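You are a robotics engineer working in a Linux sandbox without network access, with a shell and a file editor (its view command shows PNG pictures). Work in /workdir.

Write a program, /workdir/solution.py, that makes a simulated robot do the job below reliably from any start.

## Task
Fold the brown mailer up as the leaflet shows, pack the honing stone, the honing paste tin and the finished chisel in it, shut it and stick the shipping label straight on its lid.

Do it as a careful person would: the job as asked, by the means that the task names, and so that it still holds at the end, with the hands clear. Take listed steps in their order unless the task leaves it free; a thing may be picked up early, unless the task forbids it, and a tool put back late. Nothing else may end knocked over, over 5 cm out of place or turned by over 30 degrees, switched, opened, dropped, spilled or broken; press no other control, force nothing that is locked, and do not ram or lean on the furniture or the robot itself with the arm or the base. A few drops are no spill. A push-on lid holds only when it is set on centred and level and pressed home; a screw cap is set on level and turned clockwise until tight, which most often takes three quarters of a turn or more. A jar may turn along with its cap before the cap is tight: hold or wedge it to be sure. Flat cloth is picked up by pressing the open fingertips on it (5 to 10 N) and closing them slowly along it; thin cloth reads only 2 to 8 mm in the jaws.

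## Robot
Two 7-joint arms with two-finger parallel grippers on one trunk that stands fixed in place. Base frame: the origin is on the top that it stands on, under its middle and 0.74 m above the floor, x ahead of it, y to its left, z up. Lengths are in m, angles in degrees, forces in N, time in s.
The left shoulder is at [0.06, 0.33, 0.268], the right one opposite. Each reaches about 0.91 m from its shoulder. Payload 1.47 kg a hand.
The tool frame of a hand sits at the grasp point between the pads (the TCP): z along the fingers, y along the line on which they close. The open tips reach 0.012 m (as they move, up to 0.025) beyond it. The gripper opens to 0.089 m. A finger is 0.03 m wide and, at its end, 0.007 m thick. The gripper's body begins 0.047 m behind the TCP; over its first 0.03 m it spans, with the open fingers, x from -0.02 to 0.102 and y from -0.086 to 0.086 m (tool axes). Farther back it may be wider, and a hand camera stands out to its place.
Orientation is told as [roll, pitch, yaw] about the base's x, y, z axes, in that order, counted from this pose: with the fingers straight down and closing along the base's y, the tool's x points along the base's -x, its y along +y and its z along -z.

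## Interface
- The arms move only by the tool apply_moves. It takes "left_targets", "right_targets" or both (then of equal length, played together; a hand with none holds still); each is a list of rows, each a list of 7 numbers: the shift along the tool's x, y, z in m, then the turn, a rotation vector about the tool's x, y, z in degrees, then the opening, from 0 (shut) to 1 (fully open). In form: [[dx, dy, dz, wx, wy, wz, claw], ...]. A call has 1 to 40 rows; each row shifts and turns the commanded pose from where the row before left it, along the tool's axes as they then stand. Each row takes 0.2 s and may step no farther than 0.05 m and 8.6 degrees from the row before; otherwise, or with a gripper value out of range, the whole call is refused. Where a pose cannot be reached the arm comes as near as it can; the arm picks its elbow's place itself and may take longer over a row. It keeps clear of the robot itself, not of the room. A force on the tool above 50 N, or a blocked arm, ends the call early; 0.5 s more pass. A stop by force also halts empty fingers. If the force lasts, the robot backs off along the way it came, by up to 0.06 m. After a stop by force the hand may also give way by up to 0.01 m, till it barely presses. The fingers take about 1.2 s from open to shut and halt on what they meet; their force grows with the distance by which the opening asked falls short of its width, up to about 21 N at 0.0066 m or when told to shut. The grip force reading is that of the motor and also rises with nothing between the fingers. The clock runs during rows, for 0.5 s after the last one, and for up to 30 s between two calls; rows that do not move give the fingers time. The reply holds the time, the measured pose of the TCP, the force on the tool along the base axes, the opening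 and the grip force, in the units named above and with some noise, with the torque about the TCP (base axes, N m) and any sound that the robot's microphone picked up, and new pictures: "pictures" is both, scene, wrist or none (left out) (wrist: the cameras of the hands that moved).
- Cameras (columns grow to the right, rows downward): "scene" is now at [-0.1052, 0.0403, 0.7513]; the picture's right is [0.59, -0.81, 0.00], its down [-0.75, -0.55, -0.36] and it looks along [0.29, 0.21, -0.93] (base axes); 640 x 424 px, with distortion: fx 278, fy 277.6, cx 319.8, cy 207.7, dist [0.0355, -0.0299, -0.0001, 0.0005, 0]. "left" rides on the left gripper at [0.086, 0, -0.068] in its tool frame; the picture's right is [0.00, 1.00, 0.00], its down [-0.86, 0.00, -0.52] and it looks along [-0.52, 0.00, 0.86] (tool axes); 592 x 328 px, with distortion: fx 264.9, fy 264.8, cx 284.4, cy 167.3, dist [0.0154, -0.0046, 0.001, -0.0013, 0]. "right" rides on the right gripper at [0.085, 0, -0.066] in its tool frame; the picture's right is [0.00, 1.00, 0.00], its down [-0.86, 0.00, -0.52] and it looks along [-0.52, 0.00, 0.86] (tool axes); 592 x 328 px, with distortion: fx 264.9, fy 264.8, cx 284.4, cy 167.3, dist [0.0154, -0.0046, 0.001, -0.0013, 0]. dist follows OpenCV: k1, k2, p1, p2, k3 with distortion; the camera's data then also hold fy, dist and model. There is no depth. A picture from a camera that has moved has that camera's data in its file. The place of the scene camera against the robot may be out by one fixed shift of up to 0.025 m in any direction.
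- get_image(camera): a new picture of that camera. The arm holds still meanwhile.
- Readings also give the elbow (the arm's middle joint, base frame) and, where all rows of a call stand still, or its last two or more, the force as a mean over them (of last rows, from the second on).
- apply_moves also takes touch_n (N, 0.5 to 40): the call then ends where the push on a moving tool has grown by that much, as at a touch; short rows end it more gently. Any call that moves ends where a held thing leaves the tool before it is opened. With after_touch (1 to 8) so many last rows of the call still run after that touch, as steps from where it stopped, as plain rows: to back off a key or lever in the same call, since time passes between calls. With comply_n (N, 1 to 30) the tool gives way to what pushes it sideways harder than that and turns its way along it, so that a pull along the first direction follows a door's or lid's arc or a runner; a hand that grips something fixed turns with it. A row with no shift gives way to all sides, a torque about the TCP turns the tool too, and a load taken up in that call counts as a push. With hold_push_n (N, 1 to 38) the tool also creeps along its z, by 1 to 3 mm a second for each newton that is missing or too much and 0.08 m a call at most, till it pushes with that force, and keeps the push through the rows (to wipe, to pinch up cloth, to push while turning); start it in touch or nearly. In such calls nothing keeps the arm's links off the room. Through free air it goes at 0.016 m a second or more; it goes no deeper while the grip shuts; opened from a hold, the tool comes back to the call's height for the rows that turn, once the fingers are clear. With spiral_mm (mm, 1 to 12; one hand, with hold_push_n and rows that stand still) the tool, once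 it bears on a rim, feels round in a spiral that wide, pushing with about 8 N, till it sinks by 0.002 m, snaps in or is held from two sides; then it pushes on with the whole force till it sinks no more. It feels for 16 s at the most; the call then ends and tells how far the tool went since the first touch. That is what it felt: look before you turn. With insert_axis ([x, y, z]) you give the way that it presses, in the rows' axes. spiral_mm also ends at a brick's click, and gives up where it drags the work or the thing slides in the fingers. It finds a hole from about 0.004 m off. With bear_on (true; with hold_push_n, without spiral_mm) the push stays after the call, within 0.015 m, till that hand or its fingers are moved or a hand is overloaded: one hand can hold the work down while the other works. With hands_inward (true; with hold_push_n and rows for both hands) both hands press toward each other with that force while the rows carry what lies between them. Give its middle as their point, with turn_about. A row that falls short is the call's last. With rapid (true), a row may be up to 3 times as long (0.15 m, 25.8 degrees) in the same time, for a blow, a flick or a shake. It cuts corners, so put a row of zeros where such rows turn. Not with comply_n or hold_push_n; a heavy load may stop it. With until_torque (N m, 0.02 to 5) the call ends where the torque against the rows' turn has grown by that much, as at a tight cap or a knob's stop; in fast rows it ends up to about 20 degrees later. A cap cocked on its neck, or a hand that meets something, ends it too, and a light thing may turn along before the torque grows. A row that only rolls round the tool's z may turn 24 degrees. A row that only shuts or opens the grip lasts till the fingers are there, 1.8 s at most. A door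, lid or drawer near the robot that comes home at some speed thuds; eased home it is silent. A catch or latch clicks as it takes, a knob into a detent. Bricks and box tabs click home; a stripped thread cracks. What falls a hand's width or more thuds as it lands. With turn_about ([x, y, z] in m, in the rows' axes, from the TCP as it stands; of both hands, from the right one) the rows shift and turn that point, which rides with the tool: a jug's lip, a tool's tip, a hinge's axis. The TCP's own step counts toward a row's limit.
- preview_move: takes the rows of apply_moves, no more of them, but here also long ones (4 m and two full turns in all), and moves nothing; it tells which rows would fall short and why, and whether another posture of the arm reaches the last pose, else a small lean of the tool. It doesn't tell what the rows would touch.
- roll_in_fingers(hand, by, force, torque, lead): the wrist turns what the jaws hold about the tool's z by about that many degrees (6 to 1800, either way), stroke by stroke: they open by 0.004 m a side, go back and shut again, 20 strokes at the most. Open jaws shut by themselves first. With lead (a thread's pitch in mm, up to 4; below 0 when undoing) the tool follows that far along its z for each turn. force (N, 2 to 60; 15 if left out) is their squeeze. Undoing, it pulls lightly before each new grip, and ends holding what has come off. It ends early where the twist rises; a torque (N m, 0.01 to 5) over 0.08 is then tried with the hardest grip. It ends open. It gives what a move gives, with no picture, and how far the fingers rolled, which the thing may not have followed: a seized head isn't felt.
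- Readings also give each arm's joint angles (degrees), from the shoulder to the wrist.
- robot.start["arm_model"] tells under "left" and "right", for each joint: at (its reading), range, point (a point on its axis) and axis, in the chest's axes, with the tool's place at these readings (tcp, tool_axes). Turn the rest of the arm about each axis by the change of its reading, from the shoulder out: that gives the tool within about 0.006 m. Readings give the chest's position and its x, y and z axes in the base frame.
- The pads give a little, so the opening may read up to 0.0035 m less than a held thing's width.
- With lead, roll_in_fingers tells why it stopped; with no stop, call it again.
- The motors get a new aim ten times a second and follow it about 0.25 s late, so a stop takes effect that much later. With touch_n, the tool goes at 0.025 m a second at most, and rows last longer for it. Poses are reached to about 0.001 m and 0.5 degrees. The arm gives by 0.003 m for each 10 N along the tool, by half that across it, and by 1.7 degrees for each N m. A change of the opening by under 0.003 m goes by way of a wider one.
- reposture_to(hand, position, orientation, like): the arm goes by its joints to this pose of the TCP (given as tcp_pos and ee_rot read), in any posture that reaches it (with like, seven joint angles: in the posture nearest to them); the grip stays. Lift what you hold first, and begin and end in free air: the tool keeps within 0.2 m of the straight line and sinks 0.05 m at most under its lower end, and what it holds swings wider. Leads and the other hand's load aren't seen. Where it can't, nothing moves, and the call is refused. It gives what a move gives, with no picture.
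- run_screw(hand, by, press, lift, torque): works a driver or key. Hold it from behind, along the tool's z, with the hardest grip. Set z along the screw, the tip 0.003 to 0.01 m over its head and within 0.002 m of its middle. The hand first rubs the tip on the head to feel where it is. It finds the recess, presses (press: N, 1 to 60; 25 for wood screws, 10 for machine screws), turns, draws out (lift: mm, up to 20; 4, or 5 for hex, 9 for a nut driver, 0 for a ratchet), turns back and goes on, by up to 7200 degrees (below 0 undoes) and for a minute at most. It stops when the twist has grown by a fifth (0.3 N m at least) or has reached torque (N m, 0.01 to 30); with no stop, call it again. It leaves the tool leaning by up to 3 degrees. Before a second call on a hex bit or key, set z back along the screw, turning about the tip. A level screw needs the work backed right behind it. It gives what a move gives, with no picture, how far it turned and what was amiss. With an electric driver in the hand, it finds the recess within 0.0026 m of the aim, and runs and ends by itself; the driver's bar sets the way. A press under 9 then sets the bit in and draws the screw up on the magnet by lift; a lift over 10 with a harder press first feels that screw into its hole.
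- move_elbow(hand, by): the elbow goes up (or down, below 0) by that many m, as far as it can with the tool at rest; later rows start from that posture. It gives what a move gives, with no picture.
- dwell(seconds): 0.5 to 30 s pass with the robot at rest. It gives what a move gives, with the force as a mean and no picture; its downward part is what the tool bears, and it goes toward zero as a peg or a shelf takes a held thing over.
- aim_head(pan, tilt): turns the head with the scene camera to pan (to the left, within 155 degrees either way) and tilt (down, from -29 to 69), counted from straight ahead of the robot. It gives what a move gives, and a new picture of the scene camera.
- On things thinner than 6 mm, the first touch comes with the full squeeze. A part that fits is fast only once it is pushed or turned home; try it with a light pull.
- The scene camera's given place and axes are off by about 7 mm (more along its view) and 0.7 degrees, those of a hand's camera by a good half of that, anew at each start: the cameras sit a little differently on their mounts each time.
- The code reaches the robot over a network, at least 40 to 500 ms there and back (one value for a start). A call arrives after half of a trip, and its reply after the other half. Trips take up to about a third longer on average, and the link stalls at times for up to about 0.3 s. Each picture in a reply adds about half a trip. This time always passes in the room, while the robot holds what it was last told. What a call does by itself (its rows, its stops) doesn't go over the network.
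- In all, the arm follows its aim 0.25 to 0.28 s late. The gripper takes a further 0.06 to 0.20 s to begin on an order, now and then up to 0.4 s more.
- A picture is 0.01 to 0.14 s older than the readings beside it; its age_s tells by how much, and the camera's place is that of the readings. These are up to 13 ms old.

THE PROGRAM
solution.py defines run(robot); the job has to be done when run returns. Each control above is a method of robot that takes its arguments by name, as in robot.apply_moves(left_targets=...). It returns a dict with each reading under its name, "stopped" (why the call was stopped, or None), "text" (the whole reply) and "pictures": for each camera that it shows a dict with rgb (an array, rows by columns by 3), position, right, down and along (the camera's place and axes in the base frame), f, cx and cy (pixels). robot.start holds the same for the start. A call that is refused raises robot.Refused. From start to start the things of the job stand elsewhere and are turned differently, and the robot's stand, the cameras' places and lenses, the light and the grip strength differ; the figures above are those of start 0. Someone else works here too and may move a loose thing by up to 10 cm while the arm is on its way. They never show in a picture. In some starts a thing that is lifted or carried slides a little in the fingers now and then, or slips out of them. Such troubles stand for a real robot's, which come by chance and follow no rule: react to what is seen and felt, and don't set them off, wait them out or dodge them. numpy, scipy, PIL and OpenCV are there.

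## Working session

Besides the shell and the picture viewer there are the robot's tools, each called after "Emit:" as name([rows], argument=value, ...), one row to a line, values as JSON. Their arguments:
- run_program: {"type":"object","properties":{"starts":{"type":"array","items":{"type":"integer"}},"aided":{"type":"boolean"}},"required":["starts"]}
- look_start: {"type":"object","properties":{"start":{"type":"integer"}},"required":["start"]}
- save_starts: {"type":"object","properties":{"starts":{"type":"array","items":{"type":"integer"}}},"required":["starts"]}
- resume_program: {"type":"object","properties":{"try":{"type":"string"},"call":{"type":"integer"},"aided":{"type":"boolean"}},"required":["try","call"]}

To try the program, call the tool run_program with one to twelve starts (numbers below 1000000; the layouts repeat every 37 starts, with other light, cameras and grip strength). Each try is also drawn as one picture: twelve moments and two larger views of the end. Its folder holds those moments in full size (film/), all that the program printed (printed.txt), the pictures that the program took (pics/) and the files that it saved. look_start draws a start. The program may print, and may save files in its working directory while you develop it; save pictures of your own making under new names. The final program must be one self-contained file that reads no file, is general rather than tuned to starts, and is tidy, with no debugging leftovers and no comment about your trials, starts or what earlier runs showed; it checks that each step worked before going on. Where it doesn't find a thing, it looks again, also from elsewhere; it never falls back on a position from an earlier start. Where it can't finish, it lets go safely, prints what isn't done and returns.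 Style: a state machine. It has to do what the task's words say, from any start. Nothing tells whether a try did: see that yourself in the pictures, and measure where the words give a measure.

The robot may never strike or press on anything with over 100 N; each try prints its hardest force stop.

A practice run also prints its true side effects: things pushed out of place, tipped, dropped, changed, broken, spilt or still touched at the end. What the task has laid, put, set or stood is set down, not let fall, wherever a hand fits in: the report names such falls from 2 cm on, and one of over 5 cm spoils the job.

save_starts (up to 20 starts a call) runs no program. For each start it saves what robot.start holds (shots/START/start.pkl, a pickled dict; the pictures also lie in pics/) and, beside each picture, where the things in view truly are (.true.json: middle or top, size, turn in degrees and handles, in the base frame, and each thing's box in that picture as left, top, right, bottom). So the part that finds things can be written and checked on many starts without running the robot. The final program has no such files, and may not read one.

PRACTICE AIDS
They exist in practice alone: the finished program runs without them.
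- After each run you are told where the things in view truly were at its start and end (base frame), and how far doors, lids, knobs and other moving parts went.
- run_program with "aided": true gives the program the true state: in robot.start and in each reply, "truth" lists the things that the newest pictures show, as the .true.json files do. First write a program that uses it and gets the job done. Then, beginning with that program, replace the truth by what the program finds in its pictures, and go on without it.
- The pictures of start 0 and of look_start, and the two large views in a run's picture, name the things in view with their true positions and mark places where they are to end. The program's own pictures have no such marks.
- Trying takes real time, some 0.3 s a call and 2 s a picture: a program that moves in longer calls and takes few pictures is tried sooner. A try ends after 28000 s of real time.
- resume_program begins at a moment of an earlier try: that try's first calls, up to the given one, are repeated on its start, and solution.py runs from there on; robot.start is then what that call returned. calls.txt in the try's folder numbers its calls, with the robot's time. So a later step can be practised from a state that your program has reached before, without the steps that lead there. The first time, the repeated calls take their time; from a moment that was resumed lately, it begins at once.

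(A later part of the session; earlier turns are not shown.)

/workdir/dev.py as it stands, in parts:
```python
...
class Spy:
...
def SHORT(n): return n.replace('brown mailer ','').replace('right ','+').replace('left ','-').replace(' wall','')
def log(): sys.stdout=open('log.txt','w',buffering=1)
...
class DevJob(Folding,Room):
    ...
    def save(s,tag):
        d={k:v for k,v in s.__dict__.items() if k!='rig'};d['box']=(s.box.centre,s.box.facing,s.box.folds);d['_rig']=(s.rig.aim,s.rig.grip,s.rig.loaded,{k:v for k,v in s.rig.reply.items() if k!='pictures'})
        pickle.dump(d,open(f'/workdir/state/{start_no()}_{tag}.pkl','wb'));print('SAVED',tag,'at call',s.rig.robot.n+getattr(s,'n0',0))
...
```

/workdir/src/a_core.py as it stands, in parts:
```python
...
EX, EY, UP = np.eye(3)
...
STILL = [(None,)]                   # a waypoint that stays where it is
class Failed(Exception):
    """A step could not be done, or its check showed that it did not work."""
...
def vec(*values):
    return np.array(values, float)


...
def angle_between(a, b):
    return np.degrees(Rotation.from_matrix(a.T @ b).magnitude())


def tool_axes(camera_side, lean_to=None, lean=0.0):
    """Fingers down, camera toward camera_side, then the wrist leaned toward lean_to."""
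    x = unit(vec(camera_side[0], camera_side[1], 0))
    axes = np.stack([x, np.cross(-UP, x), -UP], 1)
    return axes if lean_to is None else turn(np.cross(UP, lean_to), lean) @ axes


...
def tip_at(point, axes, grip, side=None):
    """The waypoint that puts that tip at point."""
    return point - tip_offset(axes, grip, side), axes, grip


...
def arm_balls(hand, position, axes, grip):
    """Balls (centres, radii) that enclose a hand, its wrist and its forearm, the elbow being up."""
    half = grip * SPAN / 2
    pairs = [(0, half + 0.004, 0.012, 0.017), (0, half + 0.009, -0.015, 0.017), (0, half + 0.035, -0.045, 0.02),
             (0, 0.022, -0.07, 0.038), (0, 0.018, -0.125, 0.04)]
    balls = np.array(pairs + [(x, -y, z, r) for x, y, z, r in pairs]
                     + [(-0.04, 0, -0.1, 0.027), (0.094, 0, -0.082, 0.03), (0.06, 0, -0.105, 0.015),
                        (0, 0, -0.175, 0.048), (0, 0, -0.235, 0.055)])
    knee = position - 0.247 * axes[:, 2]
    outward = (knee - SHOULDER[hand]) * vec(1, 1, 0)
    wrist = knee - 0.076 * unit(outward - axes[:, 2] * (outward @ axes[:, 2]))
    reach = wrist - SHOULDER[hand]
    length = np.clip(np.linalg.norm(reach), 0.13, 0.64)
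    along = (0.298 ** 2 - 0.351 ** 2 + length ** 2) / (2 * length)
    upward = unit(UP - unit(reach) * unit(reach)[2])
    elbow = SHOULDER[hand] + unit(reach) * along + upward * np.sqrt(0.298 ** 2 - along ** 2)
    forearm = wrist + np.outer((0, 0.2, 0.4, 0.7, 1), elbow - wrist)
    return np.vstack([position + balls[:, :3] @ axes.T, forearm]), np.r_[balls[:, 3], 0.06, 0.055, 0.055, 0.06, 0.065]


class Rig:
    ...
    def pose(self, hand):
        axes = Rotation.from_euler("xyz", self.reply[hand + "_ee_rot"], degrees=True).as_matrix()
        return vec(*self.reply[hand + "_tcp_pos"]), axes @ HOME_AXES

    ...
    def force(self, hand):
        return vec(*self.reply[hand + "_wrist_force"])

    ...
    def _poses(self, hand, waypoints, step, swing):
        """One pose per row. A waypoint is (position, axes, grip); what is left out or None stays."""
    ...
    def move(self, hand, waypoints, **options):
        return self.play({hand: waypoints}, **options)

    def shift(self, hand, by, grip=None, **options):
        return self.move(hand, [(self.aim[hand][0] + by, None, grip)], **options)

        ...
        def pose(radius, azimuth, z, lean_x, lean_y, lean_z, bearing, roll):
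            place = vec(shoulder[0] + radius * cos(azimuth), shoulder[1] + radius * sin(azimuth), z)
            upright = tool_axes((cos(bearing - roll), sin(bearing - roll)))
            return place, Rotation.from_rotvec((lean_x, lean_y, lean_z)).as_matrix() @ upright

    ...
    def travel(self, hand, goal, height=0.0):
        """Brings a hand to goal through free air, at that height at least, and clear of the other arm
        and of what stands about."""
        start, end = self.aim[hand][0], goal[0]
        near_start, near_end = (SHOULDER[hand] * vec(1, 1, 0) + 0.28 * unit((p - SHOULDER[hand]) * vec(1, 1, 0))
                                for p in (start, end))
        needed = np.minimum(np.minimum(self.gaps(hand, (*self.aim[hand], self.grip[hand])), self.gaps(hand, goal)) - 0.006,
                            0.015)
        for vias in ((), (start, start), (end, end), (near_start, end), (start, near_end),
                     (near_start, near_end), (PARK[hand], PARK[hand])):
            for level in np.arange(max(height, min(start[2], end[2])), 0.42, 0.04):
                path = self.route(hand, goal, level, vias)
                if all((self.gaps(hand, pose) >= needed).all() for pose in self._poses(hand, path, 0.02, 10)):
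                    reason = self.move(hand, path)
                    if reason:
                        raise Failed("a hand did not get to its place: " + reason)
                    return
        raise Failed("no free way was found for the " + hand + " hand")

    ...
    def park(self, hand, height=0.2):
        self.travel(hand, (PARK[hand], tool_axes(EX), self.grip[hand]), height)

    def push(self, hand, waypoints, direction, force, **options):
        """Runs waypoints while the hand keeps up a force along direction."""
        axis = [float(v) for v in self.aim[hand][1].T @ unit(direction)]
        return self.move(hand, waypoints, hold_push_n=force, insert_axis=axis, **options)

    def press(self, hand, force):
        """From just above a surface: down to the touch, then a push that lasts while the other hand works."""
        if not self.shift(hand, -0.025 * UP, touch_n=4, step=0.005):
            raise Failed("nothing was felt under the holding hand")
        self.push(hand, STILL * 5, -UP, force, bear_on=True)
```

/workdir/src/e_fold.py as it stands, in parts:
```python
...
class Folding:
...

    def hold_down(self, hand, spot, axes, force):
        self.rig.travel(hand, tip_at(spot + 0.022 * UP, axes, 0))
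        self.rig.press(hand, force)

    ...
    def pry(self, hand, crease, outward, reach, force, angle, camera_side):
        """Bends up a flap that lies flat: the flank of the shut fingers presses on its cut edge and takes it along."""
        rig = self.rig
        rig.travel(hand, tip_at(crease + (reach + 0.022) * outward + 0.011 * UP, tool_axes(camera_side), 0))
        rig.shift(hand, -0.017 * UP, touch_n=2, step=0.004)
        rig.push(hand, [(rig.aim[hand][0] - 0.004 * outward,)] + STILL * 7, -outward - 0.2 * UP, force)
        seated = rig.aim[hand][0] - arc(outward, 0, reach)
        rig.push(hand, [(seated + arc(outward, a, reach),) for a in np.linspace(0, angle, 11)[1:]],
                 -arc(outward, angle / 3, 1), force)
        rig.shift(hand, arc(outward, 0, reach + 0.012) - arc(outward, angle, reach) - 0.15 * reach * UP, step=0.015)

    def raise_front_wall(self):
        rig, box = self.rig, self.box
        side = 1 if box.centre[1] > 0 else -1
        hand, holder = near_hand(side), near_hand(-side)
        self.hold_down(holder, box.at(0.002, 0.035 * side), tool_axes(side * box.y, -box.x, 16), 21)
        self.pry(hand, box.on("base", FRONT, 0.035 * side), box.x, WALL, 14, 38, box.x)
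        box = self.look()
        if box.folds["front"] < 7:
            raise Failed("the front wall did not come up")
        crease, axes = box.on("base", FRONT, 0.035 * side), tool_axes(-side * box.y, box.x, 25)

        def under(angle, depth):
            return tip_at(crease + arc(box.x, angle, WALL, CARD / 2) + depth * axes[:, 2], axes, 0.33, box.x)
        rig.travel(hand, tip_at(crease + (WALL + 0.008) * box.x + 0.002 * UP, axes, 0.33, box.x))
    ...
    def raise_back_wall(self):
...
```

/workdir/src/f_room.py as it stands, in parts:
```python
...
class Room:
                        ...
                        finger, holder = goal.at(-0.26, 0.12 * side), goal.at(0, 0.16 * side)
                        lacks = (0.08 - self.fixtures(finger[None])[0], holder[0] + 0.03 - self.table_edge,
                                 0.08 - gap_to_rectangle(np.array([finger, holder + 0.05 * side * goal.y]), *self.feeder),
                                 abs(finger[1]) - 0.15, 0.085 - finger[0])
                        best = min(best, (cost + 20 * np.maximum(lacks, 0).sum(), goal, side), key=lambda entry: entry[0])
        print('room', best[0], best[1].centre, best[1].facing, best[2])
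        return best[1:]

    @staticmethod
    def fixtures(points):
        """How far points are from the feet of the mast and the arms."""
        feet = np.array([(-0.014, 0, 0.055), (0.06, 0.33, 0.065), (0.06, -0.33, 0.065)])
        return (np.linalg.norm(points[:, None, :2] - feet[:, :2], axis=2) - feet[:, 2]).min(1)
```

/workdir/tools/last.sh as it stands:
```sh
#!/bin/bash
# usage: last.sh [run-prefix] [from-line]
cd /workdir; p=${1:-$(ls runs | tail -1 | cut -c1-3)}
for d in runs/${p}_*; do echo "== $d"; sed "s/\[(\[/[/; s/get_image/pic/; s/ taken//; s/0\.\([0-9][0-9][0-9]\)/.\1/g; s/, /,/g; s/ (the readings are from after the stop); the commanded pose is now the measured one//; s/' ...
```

View /workdir/v/b.png

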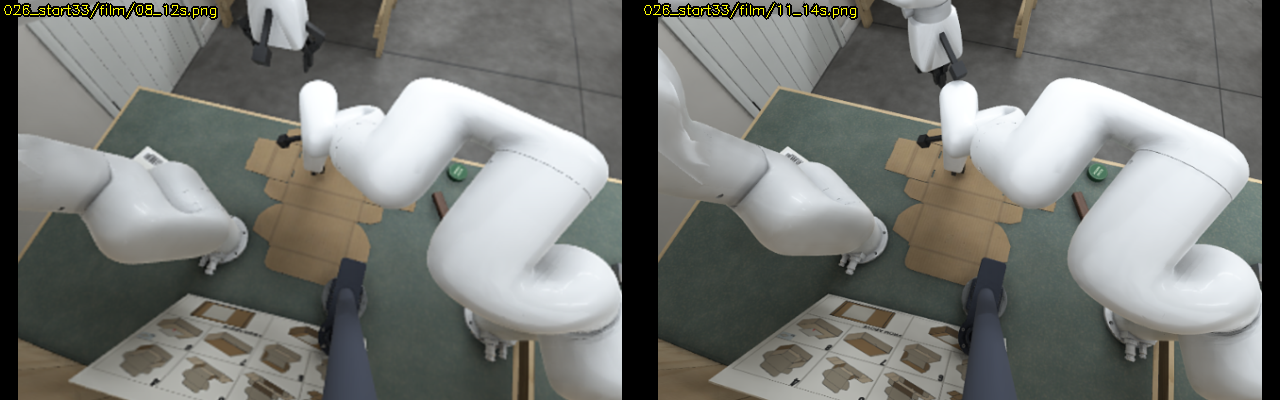

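```bash
cd /workdir
python3 - <<'EOF'
s=open('/workdir/src/a_core.py').read()
s=s.replace('''        needed = np.minimum(np.minimum(self.gaps(hand, (*self.aim[hand], self.grip[hand])), self.gaps(hand, goal)) - 0.006,
                            0.015)
''','''        ends = [(pose, self.gaps(hand, pose) - 0.005) for pose in ((*self.aim[hand], self.grip[hand]), goal)]

        def free(pose):
            """Near its ends the way may be as narrow as it is there."""
            needed = [gaps + 0.2 * np.hypot(*(pose[0] - at[0])[:2]) + 0.0002 * angle_between(pose[1], at[1])
                      for at, gaps in ends]
            return (self.gaps(hand, pose) >= np.min(needed + [vec(0.035, 0.018)], axis=0)).all()

''')
s=s.replace("if all((self.gaps(hand, pose) >= needed).all() for pose in self._poses(hand, path, 0.02, 10)):","if all(free(pose) for pose in self._poses(hand, path, 0.02, 10)):")
s=s.replace("(0, 0, -0.235, 0.055)])","(0, 0, -0.225, 0.05), (0, 0, -0.265, 0.05)])")
old=s[s.index('    def press(self'):]
s=s.replace(old,'''    def press(self, hand, force, bias=0.0):
        """From just above a surface: down to the touch, then a push that lasts while the other hand works.
        The arm pushes askew at first; that is taken out, but for the sideways force bias."""
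        if not self.shift(hand, -0.03 * UP, touch_n=4, step=0.005):
            raise Failed("nothing was felt under the holding hand")
        self.push(hand, STILL * 4, -UP, force, bear_on=True)
        for _ in range(2):
            askew = self.force(hand) * vec(1, 1, 0) + bias
            if np.linalg.norm(askew) > 2:
                self.push(hand, [(self.aim[hand][0] + 0.00055 * askew,)] + STILL * 2, -UP, force, bear_on=True)
''')
open('/workdir/src/a_core.py','w').write(s)
s=open('/workdir/src/e_fold.py').read()
s=s.replace('''    def hold_down(self, hand, spot, axes, force):
        self.rig.travel(hand, tip_at(spot + 0.022 * UP, axes, 0))
        self.rig.press(hand, force)''','''    def hold_down(self, hand, spot, axes, force, bias=0.0):
        self.rig.travel(hand, tip_at(spot + 0.018 * UP, axes, 0))
        self.rig.press(hand, force, bias)''')
s=s.replace("rig.shift(hand, arc(outward, 0, reach + 0.012) - arc(outward, angle, reach) - 0.15 * reach * UP, step=0.015)","rig.shift(hand, arc(outward, 0, reach + 0.012) - arc(outward, angle, reach) * vec(1, 1, 0), step=0.015)")
s=s.replace("        self.hold_down(holder, box.at(0.002, 0.035 * side), tool_axes(side * box.y, -box.x, 16), 21)\n","        rig.park(hand)\n        self.hold_down(holder, box.at(-0.015, -0.005 * side), tool_axes(side * box.y), 28, 2 * box.x)\n")
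s=s.replace("WALL, 14, 38, box.x)","WALL, 13, 40, box.x)")
open('/workdir/src/e_fold.py','w').write(s)
EOF
cat > solution.py <<'EOF'
import sys; sys.path.insert(0,'/workdir')
from dev import *
def run(robot):
    log();j=DevJob(Spy(robot));t0=time.time()
    try:
        j.raise_front_wall();j.save('front')
        j.raise_back_wall();j.save('back')
    except Failed as e: print('FAILED',e)
    print([SHORT(t['name']) for t in j.rig.reply['truth']])
    print(time.time()-t0)
EOF
```

```text
(no output)
```

Emit:
run_program(starts=[33], aided=true)

```text
start 33: the program ran to its end; ended at 23 s after 11 calls; force stops 1, the hardest at 50 N; side effects: pk box is still touched; picture: runs/027_start33/film.png
truly, at the start (base frame, m): brown mailer middle [0.321, 0.116, 0.002], turned 90.0 degrees; honing stone middle [0.418, -0.334, 0.009], turned -102.0 degrees; brown mailer inside top [0.317, 0.116, 0.003], turned 90.0 degrees; honing paste tin middle [0.411, -0.218, 0.009], turned -25.0 degrees; finished chisel middle [0.256, -0.209, 0.01], turned -154.0 degrees; shipping label middle [0.162, 0.565, 0.075], turned 71.0 degrees; brown mailer right front ear middle [0.412, 0.248, 0.002], turned to -0.0 degrees (shut 90.0, open 0.0); brown mailer right outer wall middle [0.321, 0.256, 0.002], turned to 0.0 degrees (shut 90.0, open 0.0); brown mailer right wall top middle [0.321, 0.29, 0.002], turned to 0.0 degrees (shut 90.0, open 0.0); brown mailer left inner wall middle [0.32, -0.094, 0.002], turned to 0.0 degrees (shut 90.0, open 0.0); brown mailer right inner wall middle [0.321, 0.325, 0.002], turned to 0.0 degrees (shut 90.0, open 0.0); brown mailer front wall middle [0.413, 0.115, 0.002], turned to 0.0 degrees (shut 90.0, open 0.0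); brown mailer left wall top middle [0.32, -0.059, 0.002], turned to 0.0 degrees (shut 90.0, open 0.0); brown mailer left front ear middle [0.412, -0.017, 0.002], turned to -0.0 degrees (shut 90.0, open 0.0); brown mailer right back ear middle [0.229, 0.248, 0.002], turned to 0.0 degrees (shut 90.0, open 0.0); brown mailer left outer wall middle [0.32, -0.024, 0.002], turned to 0.0 degrees (shut 90.0, open 0.0)
truly, at the end (base frame, m): brown mailer middle [0.319, 0.116, 0.002], turned 91.0 degrees; honing stone middle [0.418, -0.334, 0.009], turned -102.0 degrees; brown mailer inside top [0.315, 0.116, 0.003], turned 91.0 degrees; honing paste tin middle [0.411, -0.218, 0.009], turned -25.0 degrees; finished chisel middle [0.256, -0.209, 0.01], turned -154.0 degrees; shipping label middle [0.162, 0.565, 0.075], turned 71.0 degrees; brown mailer front wall middle [0.411, 0.118, 0.002], turned to 0.0 degrees (shut 90.0, open 0.0); brown mailer back wall middle [0.225, 0.115, 0.002], turned to 0.0 degrees (shut 90.0, open 0.0); brown mailer right front ear middle [0.409, 0.25, 0.002], turned to 0.0 degrees (shut 90.0, open 0.0); brown mailer left outer wall middle [0.32, -0.024, 0.002], turned to 0.1 degrees (shut 90.0, open 0.0); brown mailer right outer wall middle [0.317, 0.256, 0.002], turned to 0.0 degrees (shut 90.0, open 0.0); brown mailer left back ear middle [0.229, -0.017, 0.002], turned to 0.0 degrees (shut 90.0, open 0.0); brown mailer right back ear middle [0.225, 0.248, 0.002], turned to 0.1 degrees (shut 90.0, open 0.0); brown mailer left front ear middle [0.412, -0.015, 0.002], turned to 0.0 degrees (shut 90.0, open 0.0); brown mailer left wall top middle [0.321, -0.058, 0.002], turned to -0.0 degrees (shut 90.0, open 0.0); brown mailer lid middle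 [0.134, 0.114, 0.002], turned to -0.0 degrees (shut 90.0, open 0.0)
truly, parts that move: brown mailer right front ear turns from 90 (shut) to 0 (open) degrees: -0 at the start, -0 to -0 on the way, 0 at the end; brown mailer right outer wall turns from 90 (shut) to 0 (open) degrees: 0 at the start, 0 to 0.1 on the way, 0 at the end; brown mailer right wall top turns from 90 (shut) to 0 (open) degrees: 0 at the start, 0 to 0 on the way, 0 at the end; brown mailer left inner wall turns from 90 (shut) to 0 (open) degrees: 0 at the start, 0 to 0 on the way, 0 at the end; brown mailer right inner wall turns from 90 (shut) to 0 (open) degrees: 0 at the start, 0 to 0 on the way, 0 at the end; brown mailer front wall turns from 90 (shut) to 0 (open) degrees: 0 at the start, 0 to 0 on the way, 0 at the end; brown mailer left wall top turns from 90 (shut) to 0 (open) degrees: 0 at the start, 0 to 0 on the way, -0 at the end; brown mailer left front ear turns from 90 (shut) to 0 (open) degrees: -0 at the start, -0 to -0 on the way, 0 at the end
```

```bash
cd /workdir; tools/last.sh
```

```text
== runs/027_start33
#1 6s travel:252<park:269 l[360. 479. 240.2] F=[0.4,-0.1,0.7] w=88.8 [.321,.116,.002],90.0,0)] 
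#2 9s travel:252<hold_down:27 r[305.3 110.1 41.8] F=[-0.4,0.4,1.0] w=0.0 [.321,.116,.002],90.0,0)] 
#3 10s press:279<hold_down:28 r[304.9 110.2 27.4] F=[-0.7,-0.2,1.0] w=0.0 [.321,.116,.002],90.0,0)] row 5 (right hand): touch
#4 12s push:274<press:281 r[306.7 111.7 27. ] F=[-7.8,-10.7,31.0] w=0.0 [.322,.117,.002],90.0,0)] 
#5 13s push:274<press:285 r[306.4 111.4 27.1] F=[-0.8,0.5,27.5] w=0.0 [.322,.117,.002],90.0,0)] 
#6 16s travel:252<pry:37 l[466.2 148.1 37.9] F=[0.8,0.1,0.4] w=0.0 r[306.4 111.4 27.1] F=[-1.6,0.5,27.7] w=0.0 [.322,.117,.002],90.0,0)] 
#7 18s pry:38<raise_front_wall:51 l[466.5 148.3 24.4] F=[0.0,-0.3,0.4] w=0.0 r[306.4 111.4 27.1] F=[-0.8,0.9,27.2] w=0.0 [.322,.117,.002],90.0,0)] row 5 (left hand): touch
#8 19s push:274<pry:39 l[459.5 148.5 26.1] F=[0.2,0.0,0.3] w=0.0 [.319,.116,.002],91.0,0)] stops so far: 1,the hardest at 50 N | row 4 (right hand): the force on the tool passed its limit at 50 N
#9 22s push:274<pry:41 l[410.9 148.8 48.8] F=[-0.3,0.3,0.4] w=0.0 [.319,.116,.002],91.0,0)] left hand out of reach,approached as far as the arm can: row 8 (row 8: the arm would meet the robots body; short by .002 m and 0.0 degrees
#10 23s pry:43<raise_front_wall:51 l[438.1 149. 48.6] F=[0.0,0.3,0.3] w=0.0 [.319,.116,.002],91.0,0)] stops so far: 1,the hardest at 50 N
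#11 0s look:70<raise_front_wall:52 pic [.319,.116,.002],91.0,0)]
FAILED the front wall did not come up
[brown mailer,honing stone,inside,honing paste tin,finished chisel,shipping label,front,back,+front ear,-outer,+outer,-back ear,+back ear,-front ear,-wall top,lid]
24.723729133605957
```

```bash
cd /workdir; python3 - <<'EOF'
s=open('/workdir/src/e_fold.py').read()
old=s[s.index("        rig.push(hand, [(rig.aim[hand][0] - 0.004 * outward,)]"):s.index("    def raise_front_wall")]
new='''        if not rig.shift(hand, -0.016 * outward - 0.0005 * UP, touch_n=2.5, step=0.002):
            raise Failed("the edge of the card was not felt")
        for part in (0.6, 1):
            rig.must(rig.push(hand, STILL * 3, -outward - 0.2 * UP, part * force))
        seated = rig.aim[hand][0] - arc(outward, 0, reach)
        rig.must(rig.push(hand, [(seated + arc(outward, a, reach),) for a in np.linspace(0, angle, 11)[1:]],
                          -arc(outward, angle / 3, 1), force))
        rig.shift(hand, arc(outward, 0, reach + 0.012) - arc(outward, angle, reach) * vec(1, 1, 0), step=0.015)

'''
s=s.replace(old,new)
s=s.replace("box.at(-0.015, -0.005 * side), tool_axes(side * box.y), 28,","box.at(-0.018, 0.02 * side), tool_axes(side * box.y), 26,")
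s=s.replace('box.on("base", FRONT, 0.035 * side), box.x, WALL, 13','box.on("base", FRONT, 0.028 * side), box.x, WALL, 13')
s=s.replace("FRONT, 0.035 * side)","FRONT, 0.06 * side)")
open('/workdir/src/e_fold.py','w').write(s)
s=open('/workdir/src/a_core.py').read()
s=s.replace('''    def shift(self''','''    @staticmethod
    def must(reason):
        if reason:
            raise Failed("a move ended early: " + reason)

    def shift(self''')
s=s.replace('''                    reason = self.move(hand, path)
                    if reason:
                        raise Failed("a hand did not get to its place: " + reason)
                    return
''','''                    return self.must(self.move(hand, path))
''')
open('/workdir/src/a_core.py','w').write(s)
EOF
```

```text
(no output)
```

Emit:
run_program(starts=[33], aided=true)

```text
start 33: the program ran to its end; ended at 25 s after 11 calls; force stops 1, the hardest at 50 N; side effects: pk box is still touched; picture: runs/028_start33/film.png
truly, at the start (base frame, m): brown mailer middle [0.321, 0.116, 0.002], turned 90.0 degrees; honing stone middle [0.418, -0.334, 0.009], turned -102.0 degrees; brown mailer inside top [0.317, 0.116, 0.003], turned 90.0 degrees; honing paste tin middle [0.411, -0.218, 0.009], turned -25.0 degrees; finished chisel middle [0.256, -0.209, 0.01], turned -154.0 degrees; shipping label middle [0.162, 0.565, 0.075], turned 71.0 degrees; brown mailer right front ear middle [0.412, 0.248, 0.002], turned to -0.0 degrees (shut 90.0, open 0.0); brown mailer right outer wall middle [0.321, 0.256, 0.002], turned to 0.0 degrees (shut 90.0, open 0.0); brown mailer right wall top middle [0.321, 0.29, 0.002], turned to 0.0 degrees (shut 90.0, open 0.0); brown mailer left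 inner wall middle [0.32, -0.094, 0.002], turned to 0.0 degrees (shut 90.0, open 0.0); brown mailer right inner wall middle [0.321, 0.325, 0.002], turned to 0.0 degrees (shut 90.0, open 0.0); brown mailer front wall middle [0.413, 0.115, 0.002], turned to 0.0 degrees (shut 90.0, open 0.0); brown mailer left wall top middle [0.32, -0.059, 0.002], turned to 0.0 degrees (shut 90.0, open 0.0); brown mailer left front ear middle [0.412, -0.017, 0.002], turned to -0.0 degrees (shut 90.0, open 0.0); brown mailer right back ear middle [0.229, 0.248, 0.002], turned to 0.0 degrees (shut 90.0, open 0.0); brown mailer left outer wall middle [0.32, -0.024, 0.002], turned to 0.0 degrees (shut 90.0, open 0.0)
truly, at the end (base frame, m): brown mailer middle [0.32, 0.117, 0.002], turned 90.0 degrees; honing stone middle [0.418, -0.334, 0.009], turned -102.0 degrees; brown mailer inside top [0.316, 0.117, 0.003], turned 90.0 degrees; honing paste tin middle [0.411, -0.218, 0.009], turned -25.0 degrees; finished chisel middle [0.256, -0.209, 0.01], turned -154.0 degrees; shipping label middle [0.162, 0.565, 0.075], turned 71.0 degrees; brown mailer front wall middle [0.412, 0.117, 0.006], turned to 8.5 degrees (shut 90.0, open 0.0); brown mailer back wall middle [0.227, 0.117, 0.002], turned to 0.0 degrees (shut 90.0, open 0.0); brown mailer right outer wall middle [0.32, 0.257, 0.002], turned to 0.3 degrees (shut 90.0, open 0.0); brown mailer right front ear middle [0.411, 0.249, 0.006], turned to 0.0 degrees (shut 90.0, open 0.0); brown mailer right back ear middle [0.228, 0.249, 0.002], turned to 0.0 degrees (shut 90.0, open 0.0); brown mailer right wall top middle [0.32, 0.292, 0.002], turned to -0.0 degrees (shut 90.0, open 0.0); brown mailer left outer wall middle [0.32, -0.023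, 0.002], turned to 0.1 degrees (shut 90.0, open 0.0); brown mailer lid middle [0.135, 0.117, 0.002], turned to -0.0 degrees (shut 90.0, open 0.0); brown mailer left front ear middle [0.411, -0.016, 0.006], turned to 0.0 degrees (shut 90.0, open 0.0); brown mailer left back ear middle [0.228, -0.016, 0.002], turned to 0.0 degrees (shut 90.0, open 0.0)
truly, parts that move: brown mailer right front ear turns from 90 (shut) to 0 (open) degrees: -0 at the start, -0 to -0 on the way, 0 at the end; brown mailer right outer wall turns from 90 (shut) to 0 (open) degrees: 0 at the start, 0 to 0.3 on the way, 0.3 at the end; brown mailer right wall top turns from 90 (shut) to 0 (open) degrees: 0 at the start, 0 to 0 on the way, -0 at the end; brown mailer left inner wall turns from 90 (shut) to 0 (open) degrees: 0 at the start, 0 to 0 on the way, 0 at the end; brown mailer right inner wall turns from 90 (shut) to 0 (open) degrees: 0 at the start, 0 to 0 on the way, 0 at the end; brown mailer front wall turns from 90 (shut) to 0 (open) degrees: 0 at the start, 0 to 8.5 on the way, 8.5 at the end; brown mailer left wall top turns from 90 (shut) to 0 (open) degrees: 0 at the start, 0 to 0 on the way, 0 at the end; brown mailer left front ear turns from 90 (shut) to 0 (open) degrees: -0 at the start, -0 to -0 on the way, 0 at the end
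```

```bash
cd /workdir; tools/last.sh
```

```text
== runs/028_start33
#1 6s travel:257<park:271 l[359.8 479.3 240.4] F=[0.4,-0.1,0.7] w=88.8 [.321,.116,.002],90.0,0)] 
#2 9s travel:257<hold_down:27 r[302.2 135.5 41.5] F=[0.5,-0.5,0.9] w=0.1 [.321,.116,.002],90.0,0)] 
#3 11s press:281<hold_down:28 r[302.8 135.4 27.3] F=[-0.6,-0.6,1.2] w=0.1 [.321,.116,.002],90.0,0)] row 5 (right hand): touch
#4 12s push:276<press:283 r[304.2 137.2 26.8] F=[-6.0,-8.1,27.4] w=0.1 [.322,.117,.002],90.0,0)] 
#5 13s push:276<press:287 r[304.1 137. 26.9] F=[-0.9,0.2,25.4] w=0.1 [.322,.117,.002],90.0,0)] 
#6 16s travel:257<pry:37 l[467.6 141.3 38.6] F=[-0.5,-0.1,-0.8] w=0.1 r[304.1 137. 26.9] F=[-2.0,-1.3,27.4] w=0.1 [.322,.117,.002],90.0,0)] 
#7 18s pry:38<raise_front_wall:54 l[467.2 141.8 24.2] F=[0.7,0.0,0.5] w=0.1 r[304.1 137.1 26.8] F=[-2.0,-1.8,27.4] w=0.1 [.322,.117,.002],90.0,0)] row 5 (left hand): touch
#8 20s pry:39<raise_front_wall:54 l[461.5 141.7 24.4] F=[0.0,0.4,2.3] w=0.1 r[304.1 137.1 26.8] F=[-1.1,-1.3,26.9] w=0.1 [.322,.117,.002],90.0,0)] row 6 (left hand): touch
#9 21s push:276<pry:42 l[461.1 141.8 24.6] F=[7.3,0.0,1.6] w=0.1 r[304.1 137.1 26.8] F=[-1.8,-0.7,26.8] w=0.1 [.322,.117,.002],90.0,0)] 
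#10 23s push:276<pry:42 l[460.8 142.1 25.6] F=[12.3,0.4,0.8] w=0.1 r[304.1 137.1 26.8] F=[-2.2,-1.2,27.8] w=0.1 [.322,.117,.002],90.0,0)] 
#11 25s push:276<pry:44 l[450.7 142.9 58.4] F=[1.4,-0.3,0.2] w=0.1 {front: 8.5}[0.32,.117,.002],90.0,0)] the left wrist leant on something,up to 17 N | stops so far: 1,the hardest at 50 N | row 10 (right hand): the force on the to
FAILED a move ended early: row 10 (right hand): the force on the tool passed its limit at 50 N (the readings are from after the stop) (hand on the other arm); the commanded pose is now the measured one
[brown mailer,honing stone,inside,honing paste tin,finished chisel,shipping label,front,back,+outer,+front ear,+back ear,+wall top,-outer,lid,-front ear,-back ear]
24.91231369972229
```

```bash
cd /workdir; ls src tools runs | head -100; wc -l src/*.py dev.py
```

```text
runs:
003_start0
004_start0
005_start33
006_start33
007_start33
008_start33
009_start33
010_start33
011_start33
012_start33
013_start33
014_start33
015_start33
016_start17
016_start33
017_start17
018_start17
019_start17
020_start17
021_start17
022_start17
023_start17
024_start11
024_start17
024_start35
024_start9
025_start33
026_start17
026_start33
026_start9
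027_start33
028_start33

src:
a_core.py
b_mailer.py
e_fold.py
f_room.py

tools:
last.sh
layouts.py
mont.py
  287 src/a_core.py
   96 src/b_mailer.py
  125 src/e_fold.py
   41 src/f_room.py
   77 dev.py
  626 total
```

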